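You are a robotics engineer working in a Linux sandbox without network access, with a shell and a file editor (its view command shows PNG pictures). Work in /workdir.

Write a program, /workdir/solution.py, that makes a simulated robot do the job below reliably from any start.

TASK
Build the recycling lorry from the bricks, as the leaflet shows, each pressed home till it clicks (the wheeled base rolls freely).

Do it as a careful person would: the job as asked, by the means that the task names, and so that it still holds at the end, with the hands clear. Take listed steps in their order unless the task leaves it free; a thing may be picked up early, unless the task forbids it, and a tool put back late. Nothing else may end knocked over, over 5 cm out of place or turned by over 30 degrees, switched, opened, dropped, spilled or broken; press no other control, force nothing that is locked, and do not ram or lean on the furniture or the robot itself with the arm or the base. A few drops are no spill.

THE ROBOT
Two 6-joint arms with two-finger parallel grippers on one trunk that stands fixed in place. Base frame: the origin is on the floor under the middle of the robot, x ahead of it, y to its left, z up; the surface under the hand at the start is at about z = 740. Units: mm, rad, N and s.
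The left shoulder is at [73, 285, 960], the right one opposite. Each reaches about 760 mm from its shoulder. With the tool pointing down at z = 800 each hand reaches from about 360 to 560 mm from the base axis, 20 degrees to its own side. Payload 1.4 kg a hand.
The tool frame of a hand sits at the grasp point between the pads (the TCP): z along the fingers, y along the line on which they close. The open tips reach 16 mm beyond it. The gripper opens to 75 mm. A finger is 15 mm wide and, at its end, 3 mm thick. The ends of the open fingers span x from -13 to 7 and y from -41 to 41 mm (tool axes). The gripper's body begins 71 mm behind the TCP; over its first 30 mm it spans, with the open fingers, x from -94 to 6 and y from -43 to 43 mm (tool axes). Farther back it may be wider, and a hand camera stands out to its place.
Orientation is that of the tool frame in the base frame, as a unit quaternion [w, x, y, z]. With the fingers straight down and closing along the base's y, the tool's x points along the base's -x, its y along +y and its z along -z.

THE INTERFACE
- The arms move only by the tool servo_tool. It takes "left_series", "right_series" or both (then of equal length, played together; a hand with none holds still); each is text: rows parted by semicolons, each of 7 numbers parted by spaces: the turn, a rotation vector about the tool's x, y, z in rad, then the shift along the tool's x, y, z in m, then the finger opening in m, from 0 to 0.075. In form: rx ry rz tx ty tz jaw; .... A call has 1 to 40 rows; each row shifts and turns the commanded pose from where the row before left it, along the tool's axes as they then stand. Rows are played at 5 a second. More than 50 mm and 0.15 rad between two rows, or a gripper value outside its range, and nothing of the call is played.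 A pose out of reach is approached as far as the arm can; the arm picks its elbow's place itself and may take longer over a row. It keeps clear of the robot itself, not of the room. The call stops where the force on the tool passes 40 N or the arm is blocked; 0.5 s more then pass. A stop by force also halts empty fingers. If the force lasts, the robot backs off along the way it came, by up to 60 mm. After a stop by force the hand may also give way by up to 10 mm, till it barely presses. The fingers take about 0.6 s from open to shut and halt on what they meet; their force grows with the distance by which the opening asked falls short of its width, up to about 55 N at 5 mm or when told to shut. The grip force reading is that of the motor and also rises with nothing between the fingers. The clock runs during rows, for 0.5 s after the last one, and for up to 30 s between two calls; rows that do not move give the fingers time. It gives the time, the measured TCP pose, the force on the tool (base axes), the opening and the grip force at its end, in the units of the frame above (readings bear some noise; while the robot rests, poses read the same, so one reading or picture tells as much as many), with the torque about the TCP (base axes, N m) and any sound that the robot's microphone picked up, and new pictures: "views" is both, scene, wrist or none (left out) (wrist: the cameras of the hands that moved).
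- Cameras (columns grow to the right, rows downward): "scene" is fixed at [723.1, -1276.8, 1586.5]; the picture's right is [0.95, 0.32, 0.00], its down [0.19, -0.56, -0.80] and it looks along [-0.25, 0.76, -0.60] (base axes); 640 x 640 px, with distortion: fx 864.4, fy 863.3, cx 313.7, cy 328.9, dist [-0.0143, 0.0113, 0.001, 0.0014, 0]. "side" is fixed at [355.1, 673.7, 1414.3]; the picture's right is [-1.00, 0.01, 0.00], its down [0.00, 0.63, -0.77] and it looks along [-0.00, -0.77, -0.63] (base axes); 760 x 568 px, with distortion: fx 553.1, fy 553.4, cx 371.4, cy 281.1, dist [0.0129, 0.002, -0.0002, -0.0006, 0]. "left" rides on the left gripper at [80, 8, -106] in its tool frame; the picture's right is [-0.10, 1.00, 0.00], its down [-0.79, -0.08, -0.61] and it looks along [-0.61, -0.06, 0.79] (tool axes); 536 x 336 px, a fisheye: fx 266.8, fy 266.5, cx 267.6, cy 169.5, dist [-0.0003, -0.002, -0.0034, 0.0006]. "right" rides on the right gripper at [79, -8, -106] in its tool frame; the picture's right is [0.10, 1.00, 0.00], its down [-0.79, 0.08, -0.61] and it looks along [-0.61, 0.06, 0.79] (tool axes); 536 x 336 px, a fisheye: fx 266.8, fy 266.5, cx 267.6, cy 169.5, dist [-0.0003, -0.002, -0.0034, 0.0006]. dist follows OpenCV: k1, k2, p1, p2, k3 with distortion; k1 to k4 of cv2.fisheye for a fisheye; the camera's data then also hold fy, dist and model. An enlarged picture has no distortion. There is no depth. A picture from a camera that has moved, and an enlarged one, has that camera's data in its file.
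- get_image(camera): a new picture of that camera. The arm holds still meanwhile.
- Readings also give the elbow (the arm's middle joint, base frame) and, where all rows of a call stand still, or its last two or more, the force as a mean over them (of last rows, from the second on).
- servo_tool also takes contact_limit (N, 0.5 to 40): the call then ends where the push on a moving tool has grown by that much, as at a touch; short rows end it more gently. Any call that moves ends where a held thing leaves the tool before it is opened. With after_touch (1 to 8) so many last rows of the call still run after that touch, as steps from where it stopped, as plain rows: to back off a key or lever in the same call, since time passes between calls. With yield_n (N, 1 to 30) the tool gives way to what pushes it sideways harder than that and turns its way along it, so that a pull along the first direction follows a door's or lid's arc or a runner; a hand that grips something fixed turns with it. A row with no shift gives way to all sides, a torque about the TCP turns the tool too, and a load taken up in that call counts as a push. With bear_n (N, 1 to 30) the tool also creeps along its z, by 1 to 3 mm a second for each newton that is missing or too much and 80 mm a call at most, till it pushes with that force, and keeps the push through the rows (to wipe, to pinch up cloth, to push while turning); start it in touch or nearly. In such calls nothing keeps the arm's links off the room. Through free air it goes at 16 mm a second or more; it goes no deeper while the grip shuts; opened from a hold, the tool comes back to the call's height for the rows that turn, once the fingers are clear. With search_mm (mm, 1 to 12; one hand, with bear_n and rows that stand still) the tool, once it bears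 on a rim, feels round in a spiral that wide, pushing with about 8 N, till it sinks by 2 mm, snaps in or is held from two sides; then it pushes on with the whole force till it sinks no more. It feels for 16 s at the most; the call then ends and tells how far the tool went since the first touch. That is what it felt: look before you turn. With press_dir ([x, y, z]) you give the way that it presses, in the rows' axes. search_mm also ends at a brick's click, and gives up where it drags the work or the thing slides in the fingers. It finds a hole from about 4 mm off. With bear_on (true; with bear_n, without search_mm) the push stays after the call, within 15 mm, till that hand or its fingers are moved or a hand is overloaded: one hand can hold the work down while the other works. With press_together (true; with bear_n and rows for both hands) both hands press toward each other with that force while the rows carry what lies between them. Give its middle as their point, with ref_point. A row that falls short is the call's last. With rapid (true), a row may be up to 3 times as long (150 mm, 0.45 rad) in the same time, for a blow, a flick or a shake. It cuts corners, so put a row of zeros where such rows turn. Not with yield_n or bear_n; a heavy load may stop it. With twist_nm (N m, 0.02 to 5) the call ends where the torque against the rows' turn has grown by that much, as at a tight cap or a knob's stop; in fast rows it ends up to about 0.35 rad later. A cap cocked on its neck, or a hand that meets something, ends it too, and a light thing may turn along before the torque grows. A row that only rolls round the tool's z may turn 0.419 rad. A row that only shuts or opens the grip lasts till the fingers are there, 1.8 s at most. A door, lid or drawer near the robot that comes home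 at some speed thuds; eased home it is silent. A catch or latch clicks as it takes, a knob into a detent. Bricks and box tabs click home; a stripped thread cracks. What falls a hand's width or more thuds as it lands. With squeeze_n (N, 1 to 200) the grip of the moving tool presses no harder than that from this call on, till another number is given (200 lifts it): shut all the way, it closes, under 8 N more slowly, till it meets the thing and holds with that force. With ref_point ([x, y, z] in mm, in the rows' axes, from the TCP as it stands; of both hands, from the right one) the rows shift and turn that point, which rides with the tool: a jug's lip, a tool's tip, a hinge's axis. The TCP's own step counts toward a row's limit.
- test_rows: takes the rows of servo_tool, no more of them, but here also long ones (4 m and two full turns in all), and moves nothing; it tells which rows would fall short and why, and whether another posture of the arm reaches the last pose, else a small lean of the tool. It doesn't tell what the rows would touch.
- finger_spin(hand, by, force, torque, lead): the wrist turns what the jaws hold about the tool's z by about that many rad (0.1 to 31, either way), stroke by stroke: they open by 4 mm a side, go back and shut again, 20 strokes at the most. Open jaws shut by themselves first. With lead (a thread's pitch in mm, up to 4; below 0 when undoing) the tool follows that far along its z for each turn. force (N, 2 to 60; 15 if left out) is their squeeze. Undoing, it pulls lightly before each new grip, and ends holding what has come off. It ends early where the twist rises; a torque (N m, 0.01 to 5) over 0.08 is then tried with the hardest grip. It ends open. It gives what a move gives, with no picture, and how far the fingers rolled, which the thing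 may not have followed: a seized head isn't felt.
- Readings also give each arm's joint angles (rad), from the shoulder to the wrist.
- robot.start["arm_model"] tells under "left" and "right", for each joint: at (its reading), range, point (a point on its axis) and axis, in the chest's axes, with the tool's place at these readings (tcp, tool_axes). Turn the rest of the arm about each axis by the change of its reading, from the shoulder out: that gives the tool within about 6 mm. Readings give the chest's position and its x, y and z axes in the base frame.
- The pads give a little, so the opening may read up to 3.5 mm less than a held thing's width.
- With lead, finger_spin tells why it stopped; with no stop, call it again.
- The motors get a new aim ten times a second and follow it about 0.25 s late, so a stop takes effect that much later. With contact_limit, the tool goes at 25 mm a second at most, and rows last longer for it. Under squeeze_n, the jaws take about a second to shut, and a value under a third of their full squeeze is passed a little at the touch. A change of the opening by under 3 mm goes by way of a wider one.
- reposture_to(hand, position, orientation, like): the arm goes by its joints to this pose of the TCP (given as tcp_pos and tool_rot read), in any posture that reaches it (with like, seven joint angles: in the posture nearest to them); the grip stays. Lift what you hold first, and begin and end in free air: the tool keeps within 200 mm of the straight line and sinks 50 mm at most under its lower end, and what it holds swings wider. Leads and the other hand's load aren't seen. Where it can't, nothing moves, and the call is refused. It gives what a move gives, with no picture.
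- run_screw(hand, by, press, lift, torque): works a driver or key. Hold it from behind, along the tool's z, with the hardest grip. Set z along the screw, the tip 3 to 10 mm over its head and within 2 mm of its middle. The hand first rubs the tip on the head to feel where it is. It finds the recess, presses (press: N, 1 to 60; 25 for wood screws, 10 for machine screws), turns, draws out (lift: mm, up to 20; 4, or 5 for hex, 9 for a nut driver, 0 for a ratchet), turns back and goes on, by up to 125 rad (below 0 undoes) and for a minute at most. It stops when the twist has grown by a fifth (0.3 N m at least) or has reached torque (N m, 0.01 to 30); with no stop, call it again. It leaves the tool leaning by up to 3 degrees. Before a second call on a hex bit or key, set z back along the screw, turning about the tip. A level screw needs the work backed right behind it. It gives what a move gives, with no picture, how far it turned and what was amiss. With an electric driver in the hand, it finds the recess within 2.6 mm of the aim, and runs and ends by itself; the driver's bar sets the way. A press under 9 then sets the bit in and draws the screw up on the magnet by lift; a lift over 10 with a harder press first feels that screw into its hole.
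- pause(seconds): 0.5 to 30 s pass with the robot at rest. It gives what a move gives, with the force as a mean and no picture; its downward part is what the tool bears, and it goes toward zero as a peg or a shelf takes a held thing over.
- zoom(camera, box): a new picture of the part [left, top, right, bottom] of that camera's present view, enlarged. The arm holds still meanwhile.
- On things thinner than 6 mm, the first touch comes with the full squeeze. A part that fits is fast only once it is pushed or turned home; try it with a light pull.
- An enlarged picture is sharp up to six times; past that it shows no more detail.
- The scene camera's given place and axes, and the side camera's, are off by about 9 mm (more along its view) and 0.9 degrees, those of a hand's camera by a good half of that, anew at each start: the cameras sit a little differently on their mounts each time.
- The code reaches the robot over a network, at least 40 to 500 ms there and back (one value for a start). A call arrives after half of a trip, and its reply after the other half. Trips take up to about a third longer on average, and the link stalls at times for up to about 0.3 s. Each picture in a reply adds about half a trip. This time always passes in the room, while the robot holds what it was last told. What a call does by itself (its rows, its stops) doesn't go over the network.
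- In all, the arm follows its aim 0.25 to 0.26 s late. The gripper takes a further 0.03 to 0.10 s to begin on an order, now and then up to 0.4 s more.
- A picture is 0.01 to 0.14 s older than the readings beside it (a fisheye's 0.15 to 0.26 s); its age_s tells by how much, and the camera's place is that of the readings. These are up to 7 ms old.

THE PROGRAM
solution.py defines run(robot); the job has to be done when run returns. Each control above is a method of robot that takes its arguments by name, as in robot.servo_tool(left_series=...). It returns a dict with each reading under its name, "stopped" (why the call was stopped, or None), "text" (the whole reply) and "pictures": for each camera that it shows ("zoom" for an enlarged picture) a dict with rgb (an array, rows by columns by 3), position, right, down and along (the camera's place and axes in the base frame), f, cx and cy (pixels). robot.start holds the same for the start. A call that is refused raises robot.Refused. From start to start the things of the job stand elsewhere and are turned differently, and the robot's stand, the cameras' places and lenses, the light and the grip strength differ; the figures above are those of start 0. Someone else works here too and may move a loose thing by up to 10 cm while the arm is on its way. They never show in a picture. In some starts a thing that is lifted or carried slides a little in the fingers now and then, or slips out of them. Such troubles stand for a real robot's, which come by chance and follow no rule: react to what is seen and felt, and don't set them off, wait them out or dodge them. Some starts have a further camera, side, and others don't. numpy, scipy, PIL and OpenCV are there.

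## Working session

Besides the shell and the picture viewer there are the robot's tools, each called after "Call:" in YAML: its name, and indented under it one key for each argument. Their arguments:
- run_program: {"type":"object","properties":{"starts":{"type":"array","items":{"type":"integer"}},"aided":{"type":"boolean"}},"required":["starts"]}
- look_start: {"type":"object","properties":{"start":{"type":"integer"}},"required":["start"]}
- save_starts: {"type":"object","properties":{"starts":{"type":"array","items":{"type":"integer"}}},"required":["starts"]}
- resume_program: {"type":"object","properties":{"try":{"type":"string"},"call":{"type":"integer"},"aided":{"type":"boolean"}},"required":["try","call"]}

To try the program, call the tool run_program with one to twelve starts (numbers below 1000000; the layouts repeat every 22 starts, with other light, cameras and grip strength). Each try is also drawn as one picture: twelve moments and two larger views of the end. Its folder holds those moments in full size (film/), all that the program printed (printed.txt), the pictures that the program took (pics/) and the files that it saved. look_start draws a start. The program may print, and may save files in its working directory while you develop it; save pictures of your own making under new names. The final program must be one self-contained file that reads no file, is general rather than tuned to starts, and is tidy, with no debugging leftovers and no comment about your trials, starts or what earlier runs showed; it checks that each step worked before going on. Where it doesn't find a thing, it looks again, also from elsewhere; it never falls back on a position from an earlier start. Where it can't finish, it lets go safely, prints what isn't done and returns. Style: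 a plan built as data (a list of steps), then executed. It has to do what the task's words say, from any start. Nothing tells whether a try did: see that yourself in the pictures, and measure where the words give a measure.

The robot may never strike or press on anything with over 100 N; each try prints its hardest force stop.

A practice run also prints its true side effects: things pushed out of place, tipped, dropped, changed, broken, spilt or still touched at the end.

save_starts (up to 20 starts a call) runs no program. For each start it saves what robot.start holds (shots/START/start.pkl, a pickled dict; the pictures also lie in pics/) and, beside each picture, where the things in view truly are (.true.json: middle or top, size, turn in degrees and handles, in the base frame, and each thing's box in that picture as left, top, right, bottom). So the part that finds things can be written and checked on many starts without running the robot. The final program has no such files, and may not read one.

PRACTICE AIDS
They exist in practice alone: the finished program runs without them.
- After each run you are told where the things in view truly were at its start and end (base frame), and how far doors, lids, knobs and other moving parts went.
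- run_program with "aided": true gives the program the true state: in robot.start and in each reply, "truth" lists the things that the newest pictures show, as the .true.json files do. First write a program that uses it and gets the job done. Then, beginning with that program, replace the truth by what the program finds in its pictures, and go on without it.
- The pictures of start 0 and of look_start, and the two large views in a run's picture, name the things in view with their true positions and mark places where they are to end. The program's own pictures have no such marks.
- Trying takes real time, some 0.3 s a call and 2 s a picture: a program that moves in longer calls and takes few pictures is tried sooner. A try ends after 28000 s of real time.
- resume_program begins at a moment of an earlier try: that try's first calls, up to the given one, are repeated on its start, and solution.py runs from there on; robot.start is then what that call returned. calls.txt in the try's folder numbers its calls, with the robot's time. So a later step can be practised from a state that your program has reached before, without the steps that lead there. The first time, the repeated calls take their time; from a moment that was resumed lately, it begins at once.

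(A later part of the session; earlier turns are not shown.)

View /workdir/v/a.png

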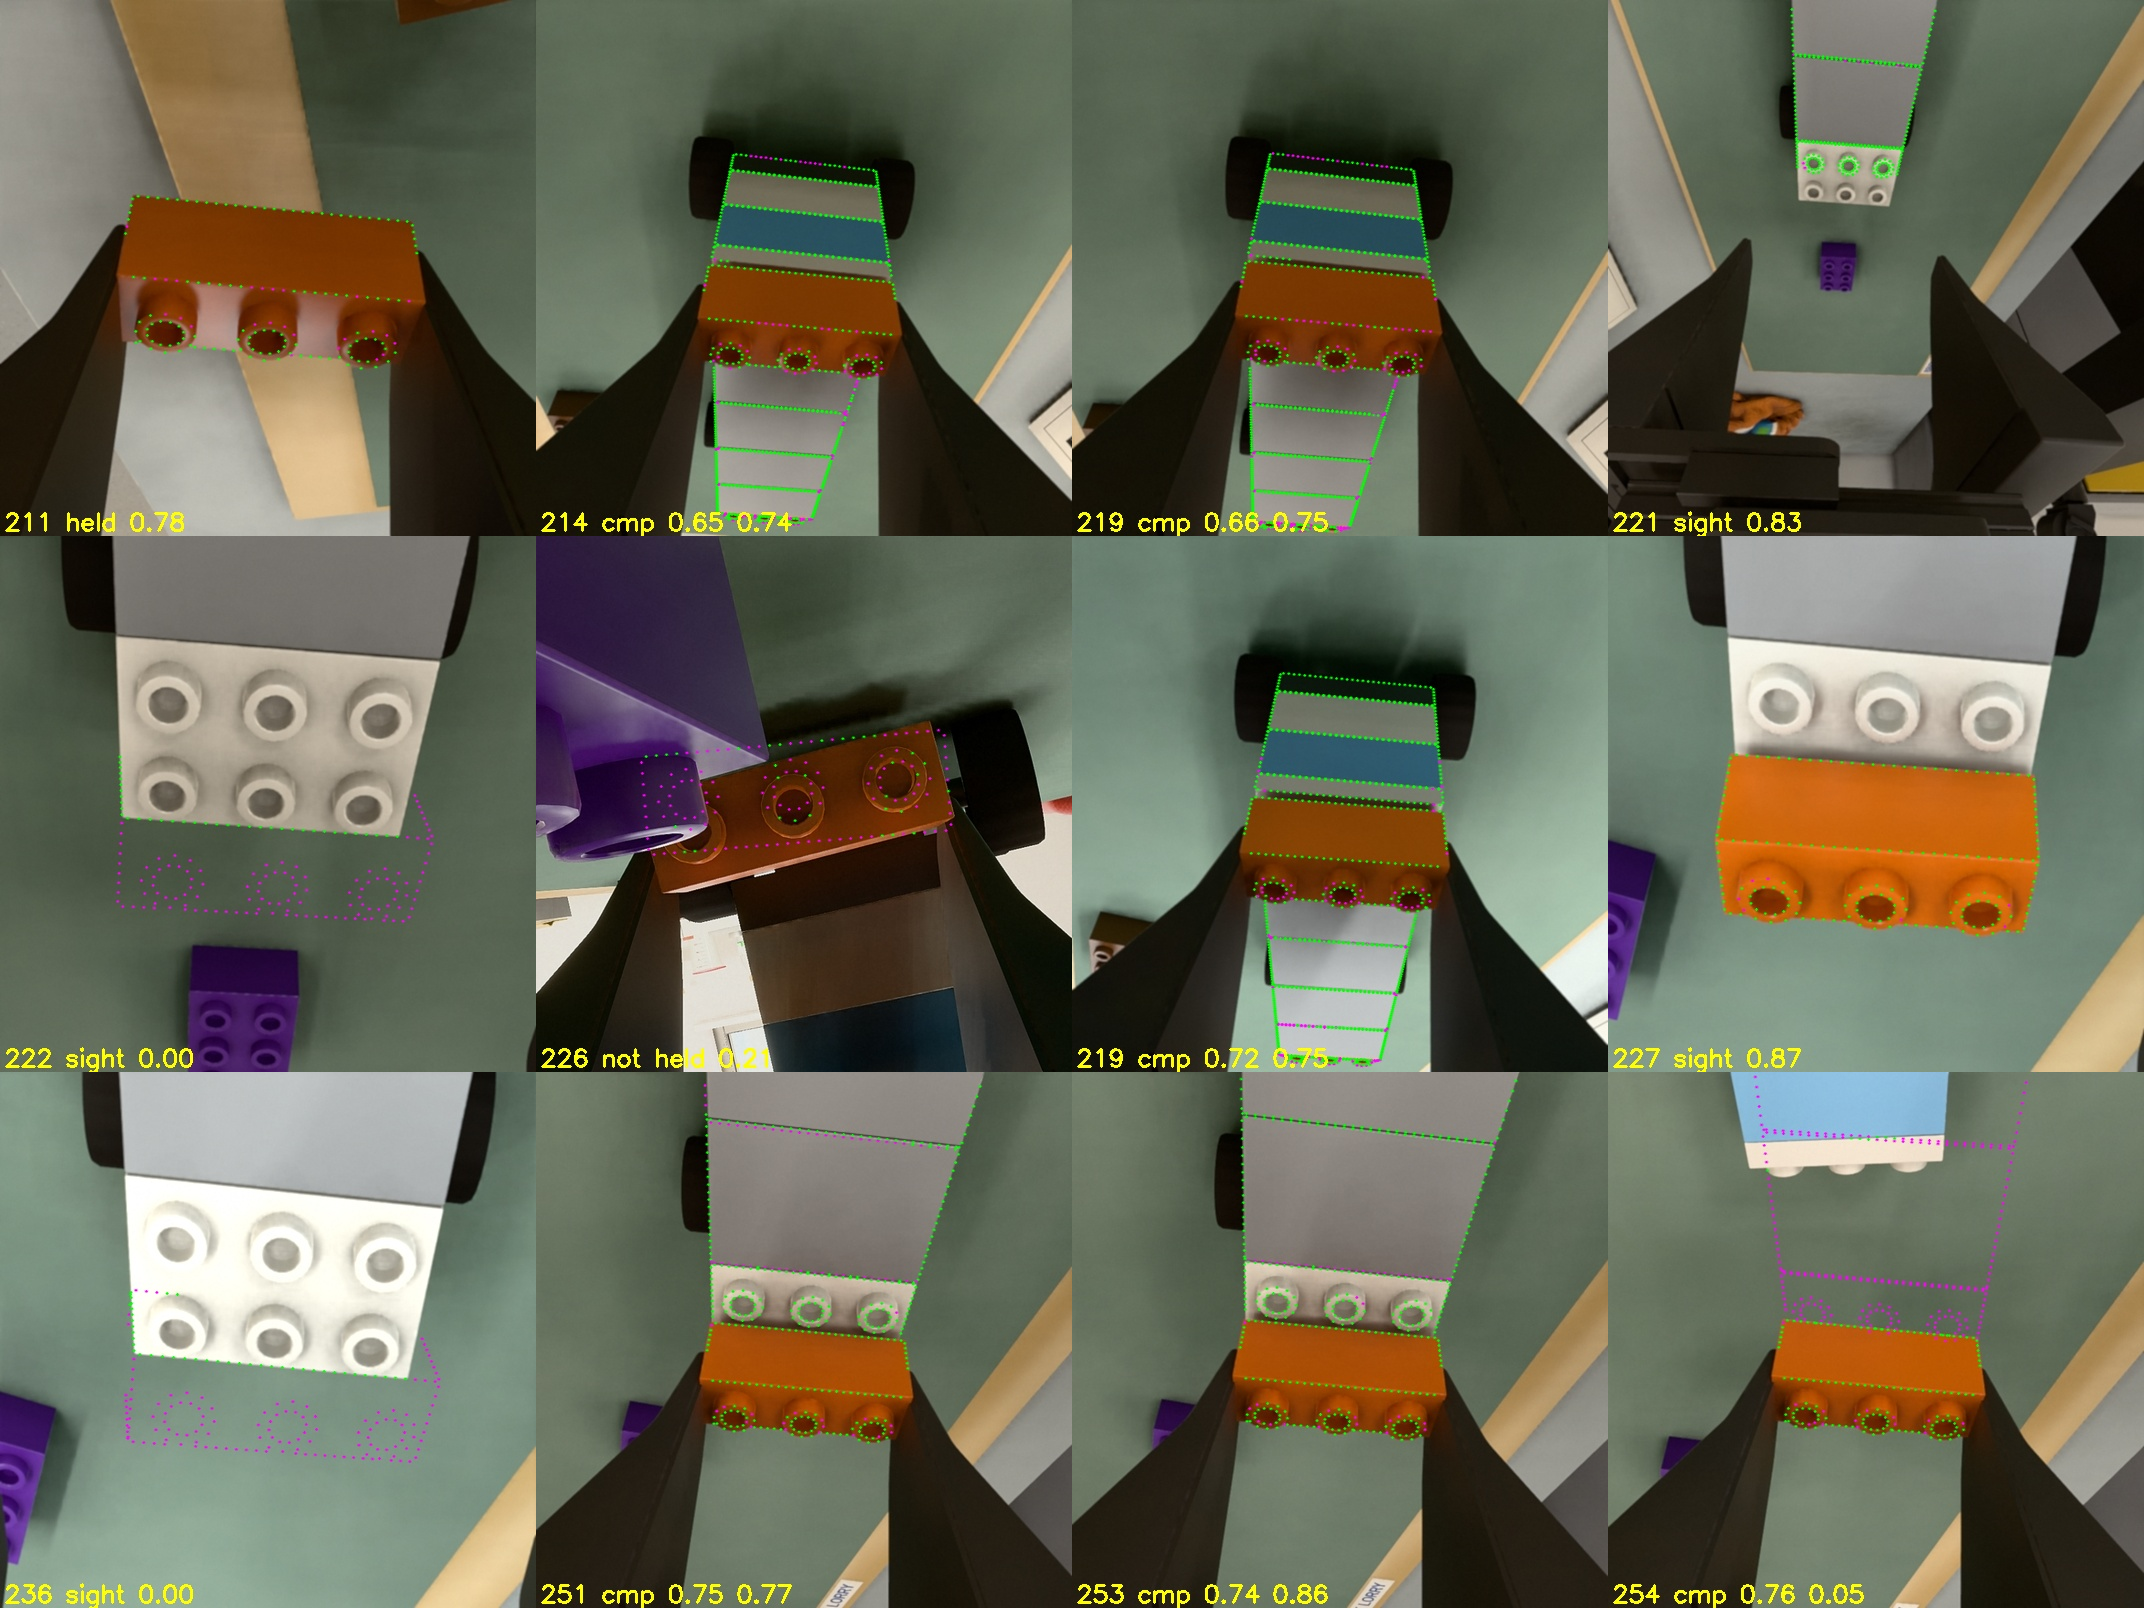

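```bash
cd /workdir; for d in $(ls -d runs/02[2-5]_* runs/030_*); do if grep -q "===== orange bar" $d/log.txt 2>/dev/null; then echo "=== $d"; awk '/===== orange bar/{f=1} f' $d/log.txt | grep -E "tips|peck|pressed|robot:|thumb|DONE" | sed 's/  */ /g; s/\[ /[/g; s/ \]/]/g; s/level.*rolled/rolled/; s/drift.*//' | cut -c1-100 | awk '/peck/{n++; if(n>4) next} /pressed|tips/{n=0} {print}' | head -32; fi; done 2>&1 | head -150
```

```text
=== runs/023_start16
[84] tips [1.33 -0.15 7.23] lean 15
[87] peck [-2.06 0.37 3.08] [-0. 0.7 -0.4] rolled 0.1 
[87] robot: ['stopped in row 4 (right hand): the force on the tool passed its limit at 40 N (the rea
[96] tips [-2.71 0.02 5.18] lean 4
[99] peck [-3.59 0.9 5.25] [0. -0.1 -0.3] rolled 3.0 
[100] peck [-0.06 0.15 6.28] [-0.1 -0.2 -0.1] rolled 0.5 
[101] peck [-0.18 0.16 6.29] [0.1 -0.2 0.3] rolled 0.1 
[102] peck [-0.32 0.3 5.97] [0.1 -0.4 -0.] rolled 0.6 
[111] pressed 36 0 False [-2.25 -0.34 5.11] [0.4 -0.5 -0.3] F [-0.2 -0.5 2.1]
[112] peck [-3.8 2.46 5.13] [0.2 0. -0.2] rolled 3.1 
[113] peck [-2.63 -0.48 4.78] [-0.5 -0.1 -0.3] rolled 2.8 
[114] peck [-2.48 -0.62 4.96] [0.3 -0. -0.6] rolled 1.8 
[115] peck [-0.22 -0.62 5.82] [-0.3 0. 0.3] rolled 0.8 
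[132] tips [-1.57 -0.06 6.98] lean 12
[135] peck [-2.78 0.49 4.83] [0.4 -0.2 0.3] rolled 1.0 
[136] peck [-0.59 0.56 4.84] [-0.1 0.5 0.4] rolled -0.0 
[137] pressed 36 0 False [-0.5 0.63 4.72] [0.1 0. 0.6] F [-1.9 -0.5 3.7]
[137] robot: ['stopped in row 11 (right hand): the force on the tool passed its limit at 40 N (the r
[138] pressed 36 12 False [0.94 0.18 0.29] [0.6 -2.9 0.5] F [1.5 1.4 6.2]
[139] pressed 36 16 False [0.83 0.16 -0.05] [0.5 -2. 0.4] F [-2. -0.5 6.2]
[140] pressed 36 20 False [0.79 0.16 0.02] [0.5 -1.9 0.4] F [0.4 1. 8.2]
[141] pressed 36 24 False [0.75 0.18 -0.02] [0.7 -1.4 0.4] F [-0.6 0.1 6.7]
[142] robot: ['heard: click']
[143] DONE home True 5 off berth [15.52 19.77 1.49] [0.4 -0.6 12.8]
=== runs/023_start4
[66] tips [1.76 -0. 4.93] lean -14
[69] peck [-1.64 0.09 3.93] [-0.4 -0.3 -0.7] rolled -2.0 
[69] robot: ['heard: pop']
[78] tips [-0.53 -0.03 4.97] lean 12
[81] peck [-2.54 0.11 4.72] [0.8 0.2 0.3] rolled 1.4 
[82] peck [-1.25 -0.03 4.53] [-0.8 -0.1 -0.4] rolled 2.1 
[83] peck [-0.02 -0.17 3.67] [0.1 0. -0.] rolled -1.1 
[84] pressed 36 0 False [-0.04 -0.06 2.67] [0.5 -0.2 -0.1] F [-2.1 -0.8 2.9]
[85] pressed 36 12 False [-0.01 -0.03 2.03] [0.5 -1.1 -0.2] F [1.4 -0.2 4.2]
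[85] robot: ['heard: pop']
[86] pressed 36 16 False [0.72 0.12 1.26] [1. -2.4 -0.1] F [-2.1 -1. 4.3]
[87] pressed 36 20 False [0.75 0.12 0.77] [1.1 -3.4 -0.] F [-1.3 -1.4 5.1]
[88] pressed 36 24 False [0.71 0.14 0.73] [1.2 -3.3 -0.1] F [1.6 1.1 3.9]
[89] robot: ['heard: click']
[91] DONE home False 3 off berth [-20.61 -1.5 -0.66] [0.5 -0.5 7.2]
[97] tips [-0.13 -0.01 1.99] lean -12
[100] peck [0.37 -0.68 6.47] [-0. -0.1 0.3] rolled 0.1 
[101] peck [0.01 0.08 3.63] [0.3 -0.4 0.6] rolled -0.1 
[102] pressed 36 0 False [-0.21 0.01 0.14] [-0.2 1.1 0.4] F [-2. 0.3 2.1]
[103] pressed 36 12 False [-0.17 -0.06 0.1] [-0.5 1.1 0.1] F [1.5 0.5 4.9]
[103] robot: ['heard: click']
[104] pressed 36 16 True [-0.35 -0.2 0.29] [-0.8 1.3 -0.4] F [1.6 -0.5 4.1]
[105] DONE home True 4 off berth [-32.44 -2.91 0.8] [0.2 0.1 6.8]
[110] tips [1.93 0.02 5.51] lean -11
[113] peck [1.03 2.12 4.66] [0.5 -0.1 0.1] rolled -0.6 
[114] peck [-0.26 1.57 4.66] [-0.4 -0.3 0.] rolled 0.9 
[115] peck [-0. 1. 4.49] [0.2 -0.1 -0.4] rolled 0.2 
[116] peck [1.16 0.27 4.71] [-0.1 -0.2 0.1] rolled -0.9 
[118] pressed 36 0 False [-0.74 0.45 4.6] [-0.1 -0.1 -0.1] F [-1.7 -0.4 5.2]
[118] robot: ['heard: click', 'stopped in row 11 (right hand): the force on the tool passed its limi
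[119] pressed 36 12 True [-0.03 0.16 0.17] [0.4 0.5 -0.4] F [3.9 0.2 7.7]
[119] robot: ["right hand out of reach, approached as far as the arm can: row 1 (row 1: the arm can'
=== runs/025_start111
[254] tips [-1.72 0.01 5.69] lean 12
[257] peck [-1.4 2.75 2.94] [-0.4 -0.1 -0.9] rolled 1.1 
[258] peck [2.07 2.45 3.08] [0.6 -0.3 1.1] rolled -1.5 
[259] peck [0.05 -1.04 3.18] [-0.6 0. -0.9] rolled -0.4 
[260] pressed 14 0 False [0. -1.03 3.16] [-0.7 0.3 -1.1] F [-3.2 -0.4 1.9]
[261] peck [-1.56 0.41 2.94] [0.5 -0.2 0.5] rolled 1.7 
[262] peck [0.85 2.11 2.89] [0.5 0. -0.1] rolled -1.0 
[263] peck [0.17 1.2 2.79] [0.3 -0.1 0.3] rolled 1.7 
[264] pressed 14 0 False [0.03 1.08 2.96] [-0.2 -0.5 -0.1] F [-0.9 -0.7 2.2]
[265] pressed 18 0 False [1.18 0.29 -0.93] [0.1 0.4 -0.8] F [-2.7 -1.2 -0.7]
[265] robot: ['heard: click']
[265] pressed 22 8 True [1.18 0.29 -0.93] [0.1 0.4 -0.8] F [1.6 1.3 2.5]
[266] DONE home True 18 off berth [-33.12 -3.66 -0.02] [0.6 -0.9 -0.1]
=== runs/025_start113
[251] tips [-0.82 -0.03 6.65] lean -20
[254] peck [1. 0.16 3.21] [0.3 -0.5 0.] rolled 1.5 
[255] pressed 14 0 False [1.02 0.12 3.24] [0.3 -0.5 0.] F [-6.2 -3.1 1.9]
[256] peck [0.62 2.45 3.87] [-0.1 0.3 0.2] rolled 0.1 
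[257] peck [1.1 0.86 3.93] [-0.2 0.1 0.2] rolled -0.4 
[258] pressed 14 0 False [0.94 0.77 3.86] [-0.3 0.2 0.6] F [-3.7 -1.3 2.4]
[259] peck [-2.41 0.03 3.21] [-0.3 0.1 0.2] rolled 0.5 
[260] pressed 14 0 False [-2.4 0.02 3.19] [-0.3 -0.6 0.1] F [-6.2 -4.2 1.5]
[261] peck [-0.48 -0.05 2.2] [0.4 -0.4 -0.4] rolled 0.1 
[261] robot: ['heard: click']
[261] pressed 14 0 True [-0.48 -0.05 1.1] [0.4 -0.4 -0.4] F [3.6 1.7 2.7]
[262] DONE home True 18 off berth [14.92 -4.06 -0.18] [0.2 0.3 0.5]
=== runs/025_start116
[222] tips [0.84 0.09 6.41] lean -11
[225] peck [-0.65 -0.15 1.86] [0.1 -0.9 -0.6] rolled 1.3 
[225] robot: ['heard: click']
[225] pressed 14 0 True [-0.65 -0.15 0.93] [0.1 -0.9 -0.6] F [-1.3 -0.1 0.5]
[226] DONE home True 18 off berth [-7.41 -0.98 -0.46] [0.4 -0.2 1.1]
=== runs/025_start119
[277] tips [-1.41 -0.18 4.71] lean 14
[280] peck [-1.17 1.71 3.58] [-0.7 0.3 -1.4] rolled 0.5 
[281] peck [2.26 0.73 3.73] [1.3 -1.1 1.6] rolled -1.0 
[282] peck [-1.15 1.16 3.51] [-0.5 0.5 -0.6] rolled -1.2 
[283] peck [0.32 1.01 3.8] [0.2 -0.2 -0.1] rolled 0.5 
[284] pressed 14 0 False [0.52 1.08 3.67] [0.8 -0.2 0.5] F [0. 0.7 3.1]
[285] peck [-0.34 0.36 3.54] [-0.3 -0.3 0.1] rolled 0.7 
[286] pressed 14 0 False [-0.42 0.25 3.65] [-0.3 -0.6 0.] F [1.4 0.5 1.7]
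[287] pressed 18 0 False [-0.48 0.24 3.72] [-0.1 -0.8 0.2] F [-1.8 -1.1 2.9]
[287] robot: ['heard: click']
[287] pressed 22 8 True [-0.48 0.24 1.86] [-0.1 -0.8 0.2] F [-5.2 -0.1 -0.7]
[288] DONE home True 17 off berth [0.56 0.84 1.46] [0.3 0.4 1.9]
[290] pressed again the orange bar 17
[291] robot: ['heard: pop']
[292] pressed again the grey tile 16
[293] robot: ['heard: pop']
[294] pressed again the grey tile 15
[296] pressed again the grey tile 15
[300] pressed again the grey tile 15
[303] pressed again the orange slope 15
=== runs/030_start134
[211] tips [1.75 0.29 5.04] lean -12
[214] peck [0.69 0.18 2.58] [0.4 -0.2 0.1] rolled -1.9 
[215] pressed 14 0 False [0.8 0.11 2.38] [0.5 -0.4 0.2] F [-0.2 -0.1 2.5]
[216] pressed 18 0 False [0.8 0.11 2.22] [0.6 -0.8 0.4] F [3.1 1.2 5.4]
[217] pressed 22 8 False [0.82 0.06 2.38] [0.5 -1.2 0.4] F [2.8 0.8 2.9]
[218] pressed 26 10 False [0.85 0. 2.44] [0.6 -1.8 0.4] F [-1. 0.1 4.4]
[219] pressed 30 12 False [0.86 -0.05 2.58] [0.5 -2.4 0.3] F [0.8 0.3 3.7]
[220] DONE home False 17 off berth [-25.52 1.17 2.53] [0.5 -0.2 -1.4]
=== runs/030_start139
[239] tips [1.64 0.17 5.83] lean -13
[242] peck [-0.15 1.33 4.08] [0.1 -0.5 0.] rolled -0.3 
[243] peck [0.21 1.75 4.06] [-0. -0.4 -0.1] rolled 0.1 
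[244] peck [-0.01 -1.29 3.94] [-0. -0.3 -0.1] rolled -1.5 
[245] pressed 14 0 False [0. -1.33 3.96] [0.2 -0.2 -0.2] F [-2.4 -2.2 3.2]
[246] peck [0.92 1.85 4.19] [0.2 -0.3 0.2] rolled -0.4 
[247] peck [-0.03 0.81 4.1] [0.2 -0.2 0.2] rolled -0.5 
[248] pressed 14 0 False [-0.05 0.75 4.12] [0.1 -0.1 0.3] F [2.8 1.8 5.5]
[248] robot: ['heard: click']
[248] pressed 18 0 True [-0.05 0.75 2.06] [0.1 -0.1 0.3] F [3.6 2.2 1.5]
[249] DONE home False 18 off berth [12.75 0.75 0.29] [0.3 -0.4 1.5]
=== runs/030_start140
[248] tips [-1.08 -0.17 7.69] lean 14
[251] peck [-1.32 0.35 3.43] [0. -1.3 -0.2] rolled -1.6 
[252] pressed 14 0 False [-1.01 0.4 2.58] [0.6 0. 0.2] F [-0.7 -0.8 2.4]
[253] pressed 18 0 False [-1.07 0.35 2.61] [0.6 0.2 0.3] F [-2. -0.5 0.7]
[253] robot: ['heard: pop, thud']
[257] DONE home False 16 off berth [-79.57 -2.79 -41.13] [5.7 -0. 8.]
=== runs/030_start143
[188] tips [-1.06 -0.23 5.77] lean 14
[191] peck [-1.03 -0.08 3.28] [0. 0.3 -0.2] rolled -0.2 
[192] pressed 14 0 False [-1.04 -0.12 3.29] [0.1 0.2 -0.2] F [-0.8 0.2 2.8]
[193] peck [-0.22 -0.14 3.37] [0.2 0. -0.1] rolled -0.0 
[194] pressed 14 0 False [-0.22 -0.19 3.43] [0.4 0. -0.1] F [-1.1 1. 4.]
[194] robot: ['heard: click']
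[194] pressed 18 0 True [-0.22 -0.19 1.71] [0.4 0. -0.1] F [1.5 -0.5 1.3]
[194] robot: ['heard: pop, click']
[195] DONE home False 18 off berth [-10.81 4.22 0.36] [1.1 -0.8 0.5]
```

```bash
cd /workdir; awk '/===== orange bar/{f=1} f' runs/030_start148/log.txt | grep -vE "slots|trim|study|look from|cmp" | sed 's/  */ /g; s/\[ /[/g; s/ \]/]/g' | cut -c1-130 | awk '/peck/{n++; if(n>6) next} /tips/{n=0} {print}' | head -70; sed -n 60,118p src/b_shapes.py
```

```text
[212] ===== orange bar 88.0 76.80000000000001 [258. -458.9 748.9] yaw -108.7 up [55.5 14.1] cpu 162 wall 2846
[212] direct inf
[212] shift with right 1.4 4.2 width 48.0 64.0 tool z [0.91 0. -0.41]
[213] sight 14 0.76 [0.16 -1.04 -1.72] [-0.1 0.8 1.2]
[214] watch 0.72 [0. 0.98 0.45] [-0.1 0. -0.1]
[214] at grip [-0.18 -1.11 5.26] force [-2.9 1.1 2.5]
[215] watch 0.74 [0.03 0.02 0.3] [-0. 0.1 -0.]
[215] at grip [-0.47 -0.98 4.91] force [0.1 0.7 2.6]
[216] watch 0.73 [0.08 0.03 -0.18] [0.1 -0. -0.1]
[216] at grip [-0.71 -1.08 4.69] force [0.8 0.7 2.7]
[217] watch 0.73 [0.15 0.01 0.05] [0. 0. -0.1]
[217] at grip [-0.49 -0.69 4.77] force [-0.4 0. 3.3]
[218] held 0.66 [-0.99 0.07 -0.55] [0.3 0.3 0.1] opening 47.0
[218] put 2.2 [359.5 -510. 749.] yaw 0.0 up [0. 0.]
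[218] direct 0.0
[219] sight 14 0.66 [1.31 1.16 3.83] [0. 0.2 0.3]
[220] watch 0.62 [0.65 -0.66 0.04] [0.1 -0.2 0.1]
[220] at grip [1. 2.6 -0.27] force [-1.1 0.3 -0.4]
[221] watch 0.61 [-0.55 -0.39 0.37] [0.1 0. 0.]
[221] at grip [1.39 0.81 -0.4] force [-0.5 0.8 -0.6]
[222] held 0.51 [0.17 0.12 -0.3] [-0.2 1.8 0.1] opening 47.0
[222] tips [0.37 -0.15 5.68] lean 14
[225] peck [1.83 -2.8 8.44] [-0.4 -0.1 0.2] level [2.76 -2.64] rolled -0.2 drift [-0.3 1.6 0.] [0. -0. -0.1] F [3.2 0. 6.9]
[226] peck [0.54 -0.74 8.39] [-0.3 -0.2 0.3] level [1.48 -0.59] rolled -0.2 drift [0.4 0.9 0.] [-0.1 -0.1 -0.] F [-0.8 -0.5 6.3]
[227] peck [-0.08 -0.75 8.29] [-0.1 -0.1 0.2] level [0.87 -0.6] rolled 0.2 drift [0.92 0.69 0.] [-0.2 -0.2 0.1] F [0.6 0.7 5.8]
[228] peck [-0.23 0.15 8.22] [0.1 -0.1 0.1] level [0.72 0.28] rolled -0.2 drift [1.22 0.48 0.] [-0.3 -0.2 0.2] F [-1. 0.3 6.1]
[229] peck [-0.79 -0.1 8.2] [0.1 -0.1 -0.] level [0.17 0.04] rolled -0.8 drift [1.47 0.58 0.] [-0.2 -0.2 0.2] F [2.1 -0.9 6.3]
[230] peck [-1.62 -0.14 8.15] [-0. -0.2 -0.] level [-0.65 0.] rolled 0.2 drift [1.53 0.6 0.] [-0.2 -0.3 0.2] F [0. 0.7 4.7]
[254] seating the orange bar does not find its studs
[254] TROUBLE the orange bar does not find its studs
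[254] direct 2.0
[255] sight 14 0.66 [-0.67 1.95 0.44] [-0.4 0.1 -0.4]
[256] watch 0.61 [-0.31 -0.05 -0.52] [0.1 -0.2 0.1]
[256] at grip [-0.34 1.42 0.99] force [-1.7 1.5 0.3]
[257] held 0.5 [0.73 0.23 -0.26] [0.1 -0.4 -0.2] opening 47.0
[257] tips [-1.7 -0.22 7.04] lean 11
[260] peck [-0.24 -1.15 8.32] [-0.1 -0.2 -0.3] level [0.62 -1.01] rolled -1.1 drift [1.05 0.53 0.] [0.1 -0.3 0.1] F [-1.3 0.1 5.8]
[261] peck [-0.8 -0.52 8.34] [-0. -0. -0.] level [0.06 -0.39] rolled -0.6 drift [1.26 0.17 0.] [0. -0.3 -0.] F [-0.9 -0.6 6.7]
[262] peck [-1.33 -0.12 8.29] [-0. -0. -0.2] level [-0.47 0.01] rolled 0.1 drift [1.28 0.04 0.] [0. -0.3 -0.1] F [-1.7 0.4 5.1]
[263] peck [-1.22 -0.73 8.27] [-0.1 0. -0.1] level [-0.36 -0.6] rolled 0.3 drift [1.12 0.04 0.] [0. -0.4 -0.1] F [-0.2 -0.6 5.5]
[264] peck [-1.01 0.26 8.31] [0.1 0.2 -0.1] level [-0.16 0.38] rolled -0.2 drift [0.99 -0.17 0.] [-0. -0.3 -0.2] F [0.2 -0.2 6.2]
[265] peck [-1.02 -0.66 8.26] [-0. -0. -0.1] level [-0.16 -0.53] rolled 0.2 drift [0.94 -0.04 0.] [0. -0.3 -0.2] F [-0.4 -0.2 5.9]
[289] seating the orange bar does not find its studs
[289] TROUBLE the orange bar does not find its studs
[289] direct 4.0
[289] shift with right 0.0 0.2 width 48.0 64.0 tool z [0.21 -0. -0.98]
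[290] sight 14 0.67 [-1.59 3.5 0.36] [0.3 0.3 -0.7]
[291] watch 0.61 [0.54 0.45 -0.45] [-0. -0.2 0.1]
[291] at grip [-2.2 1.63 2.3] force [-1.4 1.4 -0.4]
[292] watch 0.61 [-0.09 -0.15 0.01] [-0. 0.1 0.]
[292] at grip [-0.2 1.65 0.26] force [-1.3 0.8 0.9]
[293] held 0.5 [0.26 0.18 -0.34] [-0. 1.9 0.] opening 47.0
[293] put 0.0 [359.5 48. 749.] yaw -30.0 up [0. 0.]
[293] direct 0.0
[294] sight 14 0.62 [1.41 -0.58 4.45] [-0.5 0.4 0.2]
[295] sight 30 0.64 [1.46 -0.61 4.31] [-0.6 0.4 0.1]
[296] watch 0.54 [-0.43 0.54 -0.45] [0.1 -0.5 -0.2]
[296] at grip [0.4 -1.51 1.03] force [-1.2 -1.5 0.]
[297] held 0.52 [0.18 0.31 -0.17] [0.2 0.8 -0.3] opening 47.0
[297] tips [0.15 -0.28 6.95] lean 12
[300] peck [-0.54 -0.72 8.59] [-0.2 0.2 0.1] level [0.33 -0.58] rolled -1.2 drift [1.01 0.35 0.] [0.5 -0.2 -0.1] F [-0.7 0.6 6.2]
[301] peck [-1.47 0.43 8.68] [0.1 0. -0.1] level [-0.58 0.55] rolled -0.6 drift [1.12 0.15 0.] [0.4 -0.1 -0.1] F [1.8 0.7 5.4]
[302] peck [-1.38 0.27 8.56] [-0.1 -0.1 0.1] level [-0.49 0.4] rolled 0.3 drift [0.92 0.34 0.] [0.4 -0.1 -0.1] F [-0.5 0.7 5.3]
[303] peck [-0.44 0.17 8.57] [-0.1 0.2 0.] level [0.43 0.3] rolled -0.2 drift [0.75 0.48 0.] [0.4 -0.1 -0.1] F [1.5 0.4 6.3]
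[304] peck [-0.7 -0.9 8.58] [-0.2 -0.1 0.1] level [0.19 -0.77] rolled -0.7 drift [0.9 0.58 0.] [0.3 -0.1 -0.1] F [1.2 0.3 5.5]
[305] peck [-2.1 0.13 8.54] [0.1 0.1 -0.1] level [-1.2 0.26] rolled 1.0 drift [0.96 0.32 0.] [0.3 -0.1 -0.] F [0.7 0. 5.3]
[329] seating the orange bar does not find its studs
[329] TROUBLE the orange bar does not find its studs
[329] direct 2.0
[330] sight 14 0.62 [-1.22 -0.94 1.04] [0.4 0.4 0.5]
                dx = points[:, :1] + share * sight[:, :1] - self.studs[:, 0]
                dy = points[:, 1:2] + share * sight[:, 1:2] - self.studs[:, 1]
                hidden |= (near & (dx * dx + dy * dy < (STUD_OUTER + 0.3) ** 2)).any(axis=1)
        return edges[~hidden]


def prism(profile, width, studs=(), spacing=1.6):
    """A profile in x and z (anticlockwise), drawn out along y, with studs on top."""
    corners = np.array([(x, 0, z) for x, z in profile], float)
    sides = np.roll(corners, -1, axis=0) - corners
    normals = np.cross(Y, unit(sides))
    edges = []

    def line(start, end, first, second):
        count = max(2, int(length(end - start) / spacing))
        for share in (np.arange(count) + 0.5) / count:
            edges.append([start + share * (end - start), unit(end - start), first, second])

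    half = Y * width / 2
    for k, corner in enumerate(corners):
        line(corner - half, corner + half, normals[k - 1], normals[k])
        for sign in (-1, 1):
            line(corner + sign * half, corner + sides[k] + sign * half, normals[k], sign * Y)
    studs = np.array([(x, y, corners[:, 2].max()) for x, y in studs]).reshape(-1, 3)
    for stud, angle in itertools.product(studs, np.arange(12) * np.pi / 6):
        for radius, phase in ((STUD_OUTER, 0), (STUD_INNER, np.pi / 12)):
            out = np.array([np.cos(angle + phase), np.sin(angle + phase), 0])
            edges.append([stud + radius * out + Z * STUD_HEIGHT, np.cross(Z, out), Z, Z])
    planes = np.c_[normals, -(normals * corners).sum(axis=1)]
    planes = np.r_[planes, [[0, 1, 0, -width / 2], [0, -1, 0, -width / 2]]]
    return Body(np.array(edges), [planes], studs)


def block(rows, height, bottom=0.0, studded=True):
    """A part three studs wide; its origin is under its middle, its y runs across the lorry."""
    half = rows * PITCH / 2 - PLAY
    studs = [((r - (rows - 1) / 2) * PITCH, c * PITCH) for r in range(rows) for c in (-1, 0, 1)]
    low, high = bottom + BEVEL, height - BEVEL
    return prism([(-half, low), (half, low), (half, high), (-half, high)],
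                 3 * PITCH - 2 * PLAY, studs if studded else ())


def slope():
    half, high = PITCH - PLAY, BRICK - BEVEL
    return prism([(-half, BEVEL), (half, BEVEL), (half, high), (0.6, high), (-half, 6.6)],
                 3 * PITCH - 2 * PLAY, [(PITCH / 2, c * PITCH) for c in (-1, 0, 1)])


SHAPES = {'brick': block(2, BRICK), 'plate': block(2, PLATE), 'bar': block(1, BRICK),
          'tile': block(2, PLATE, studded=False), 'slope': slope(),
          'base': block(12, BASE_DECK, BASE_BELLY)}
SIZES = {'brick': (32, 48, BRICK), 'plate': (32, 48, PLATE), 'tile': (32, 48, PLATE),
         'slope': (32, 48, BRICK), 'bar': (16, 48, BRICK), 'base': (192, 48, BASE_DECK)}
TRACK = 76.0  # the base's width over its wheels
CORNERS = np.array(list(itertools.product((-0.5, 0.5), (-0.5, 0.5), (0, 1))))


def middle_of(shape, frame):
    return apply(frame, Z * SIZES[shape][2] / 2)
```

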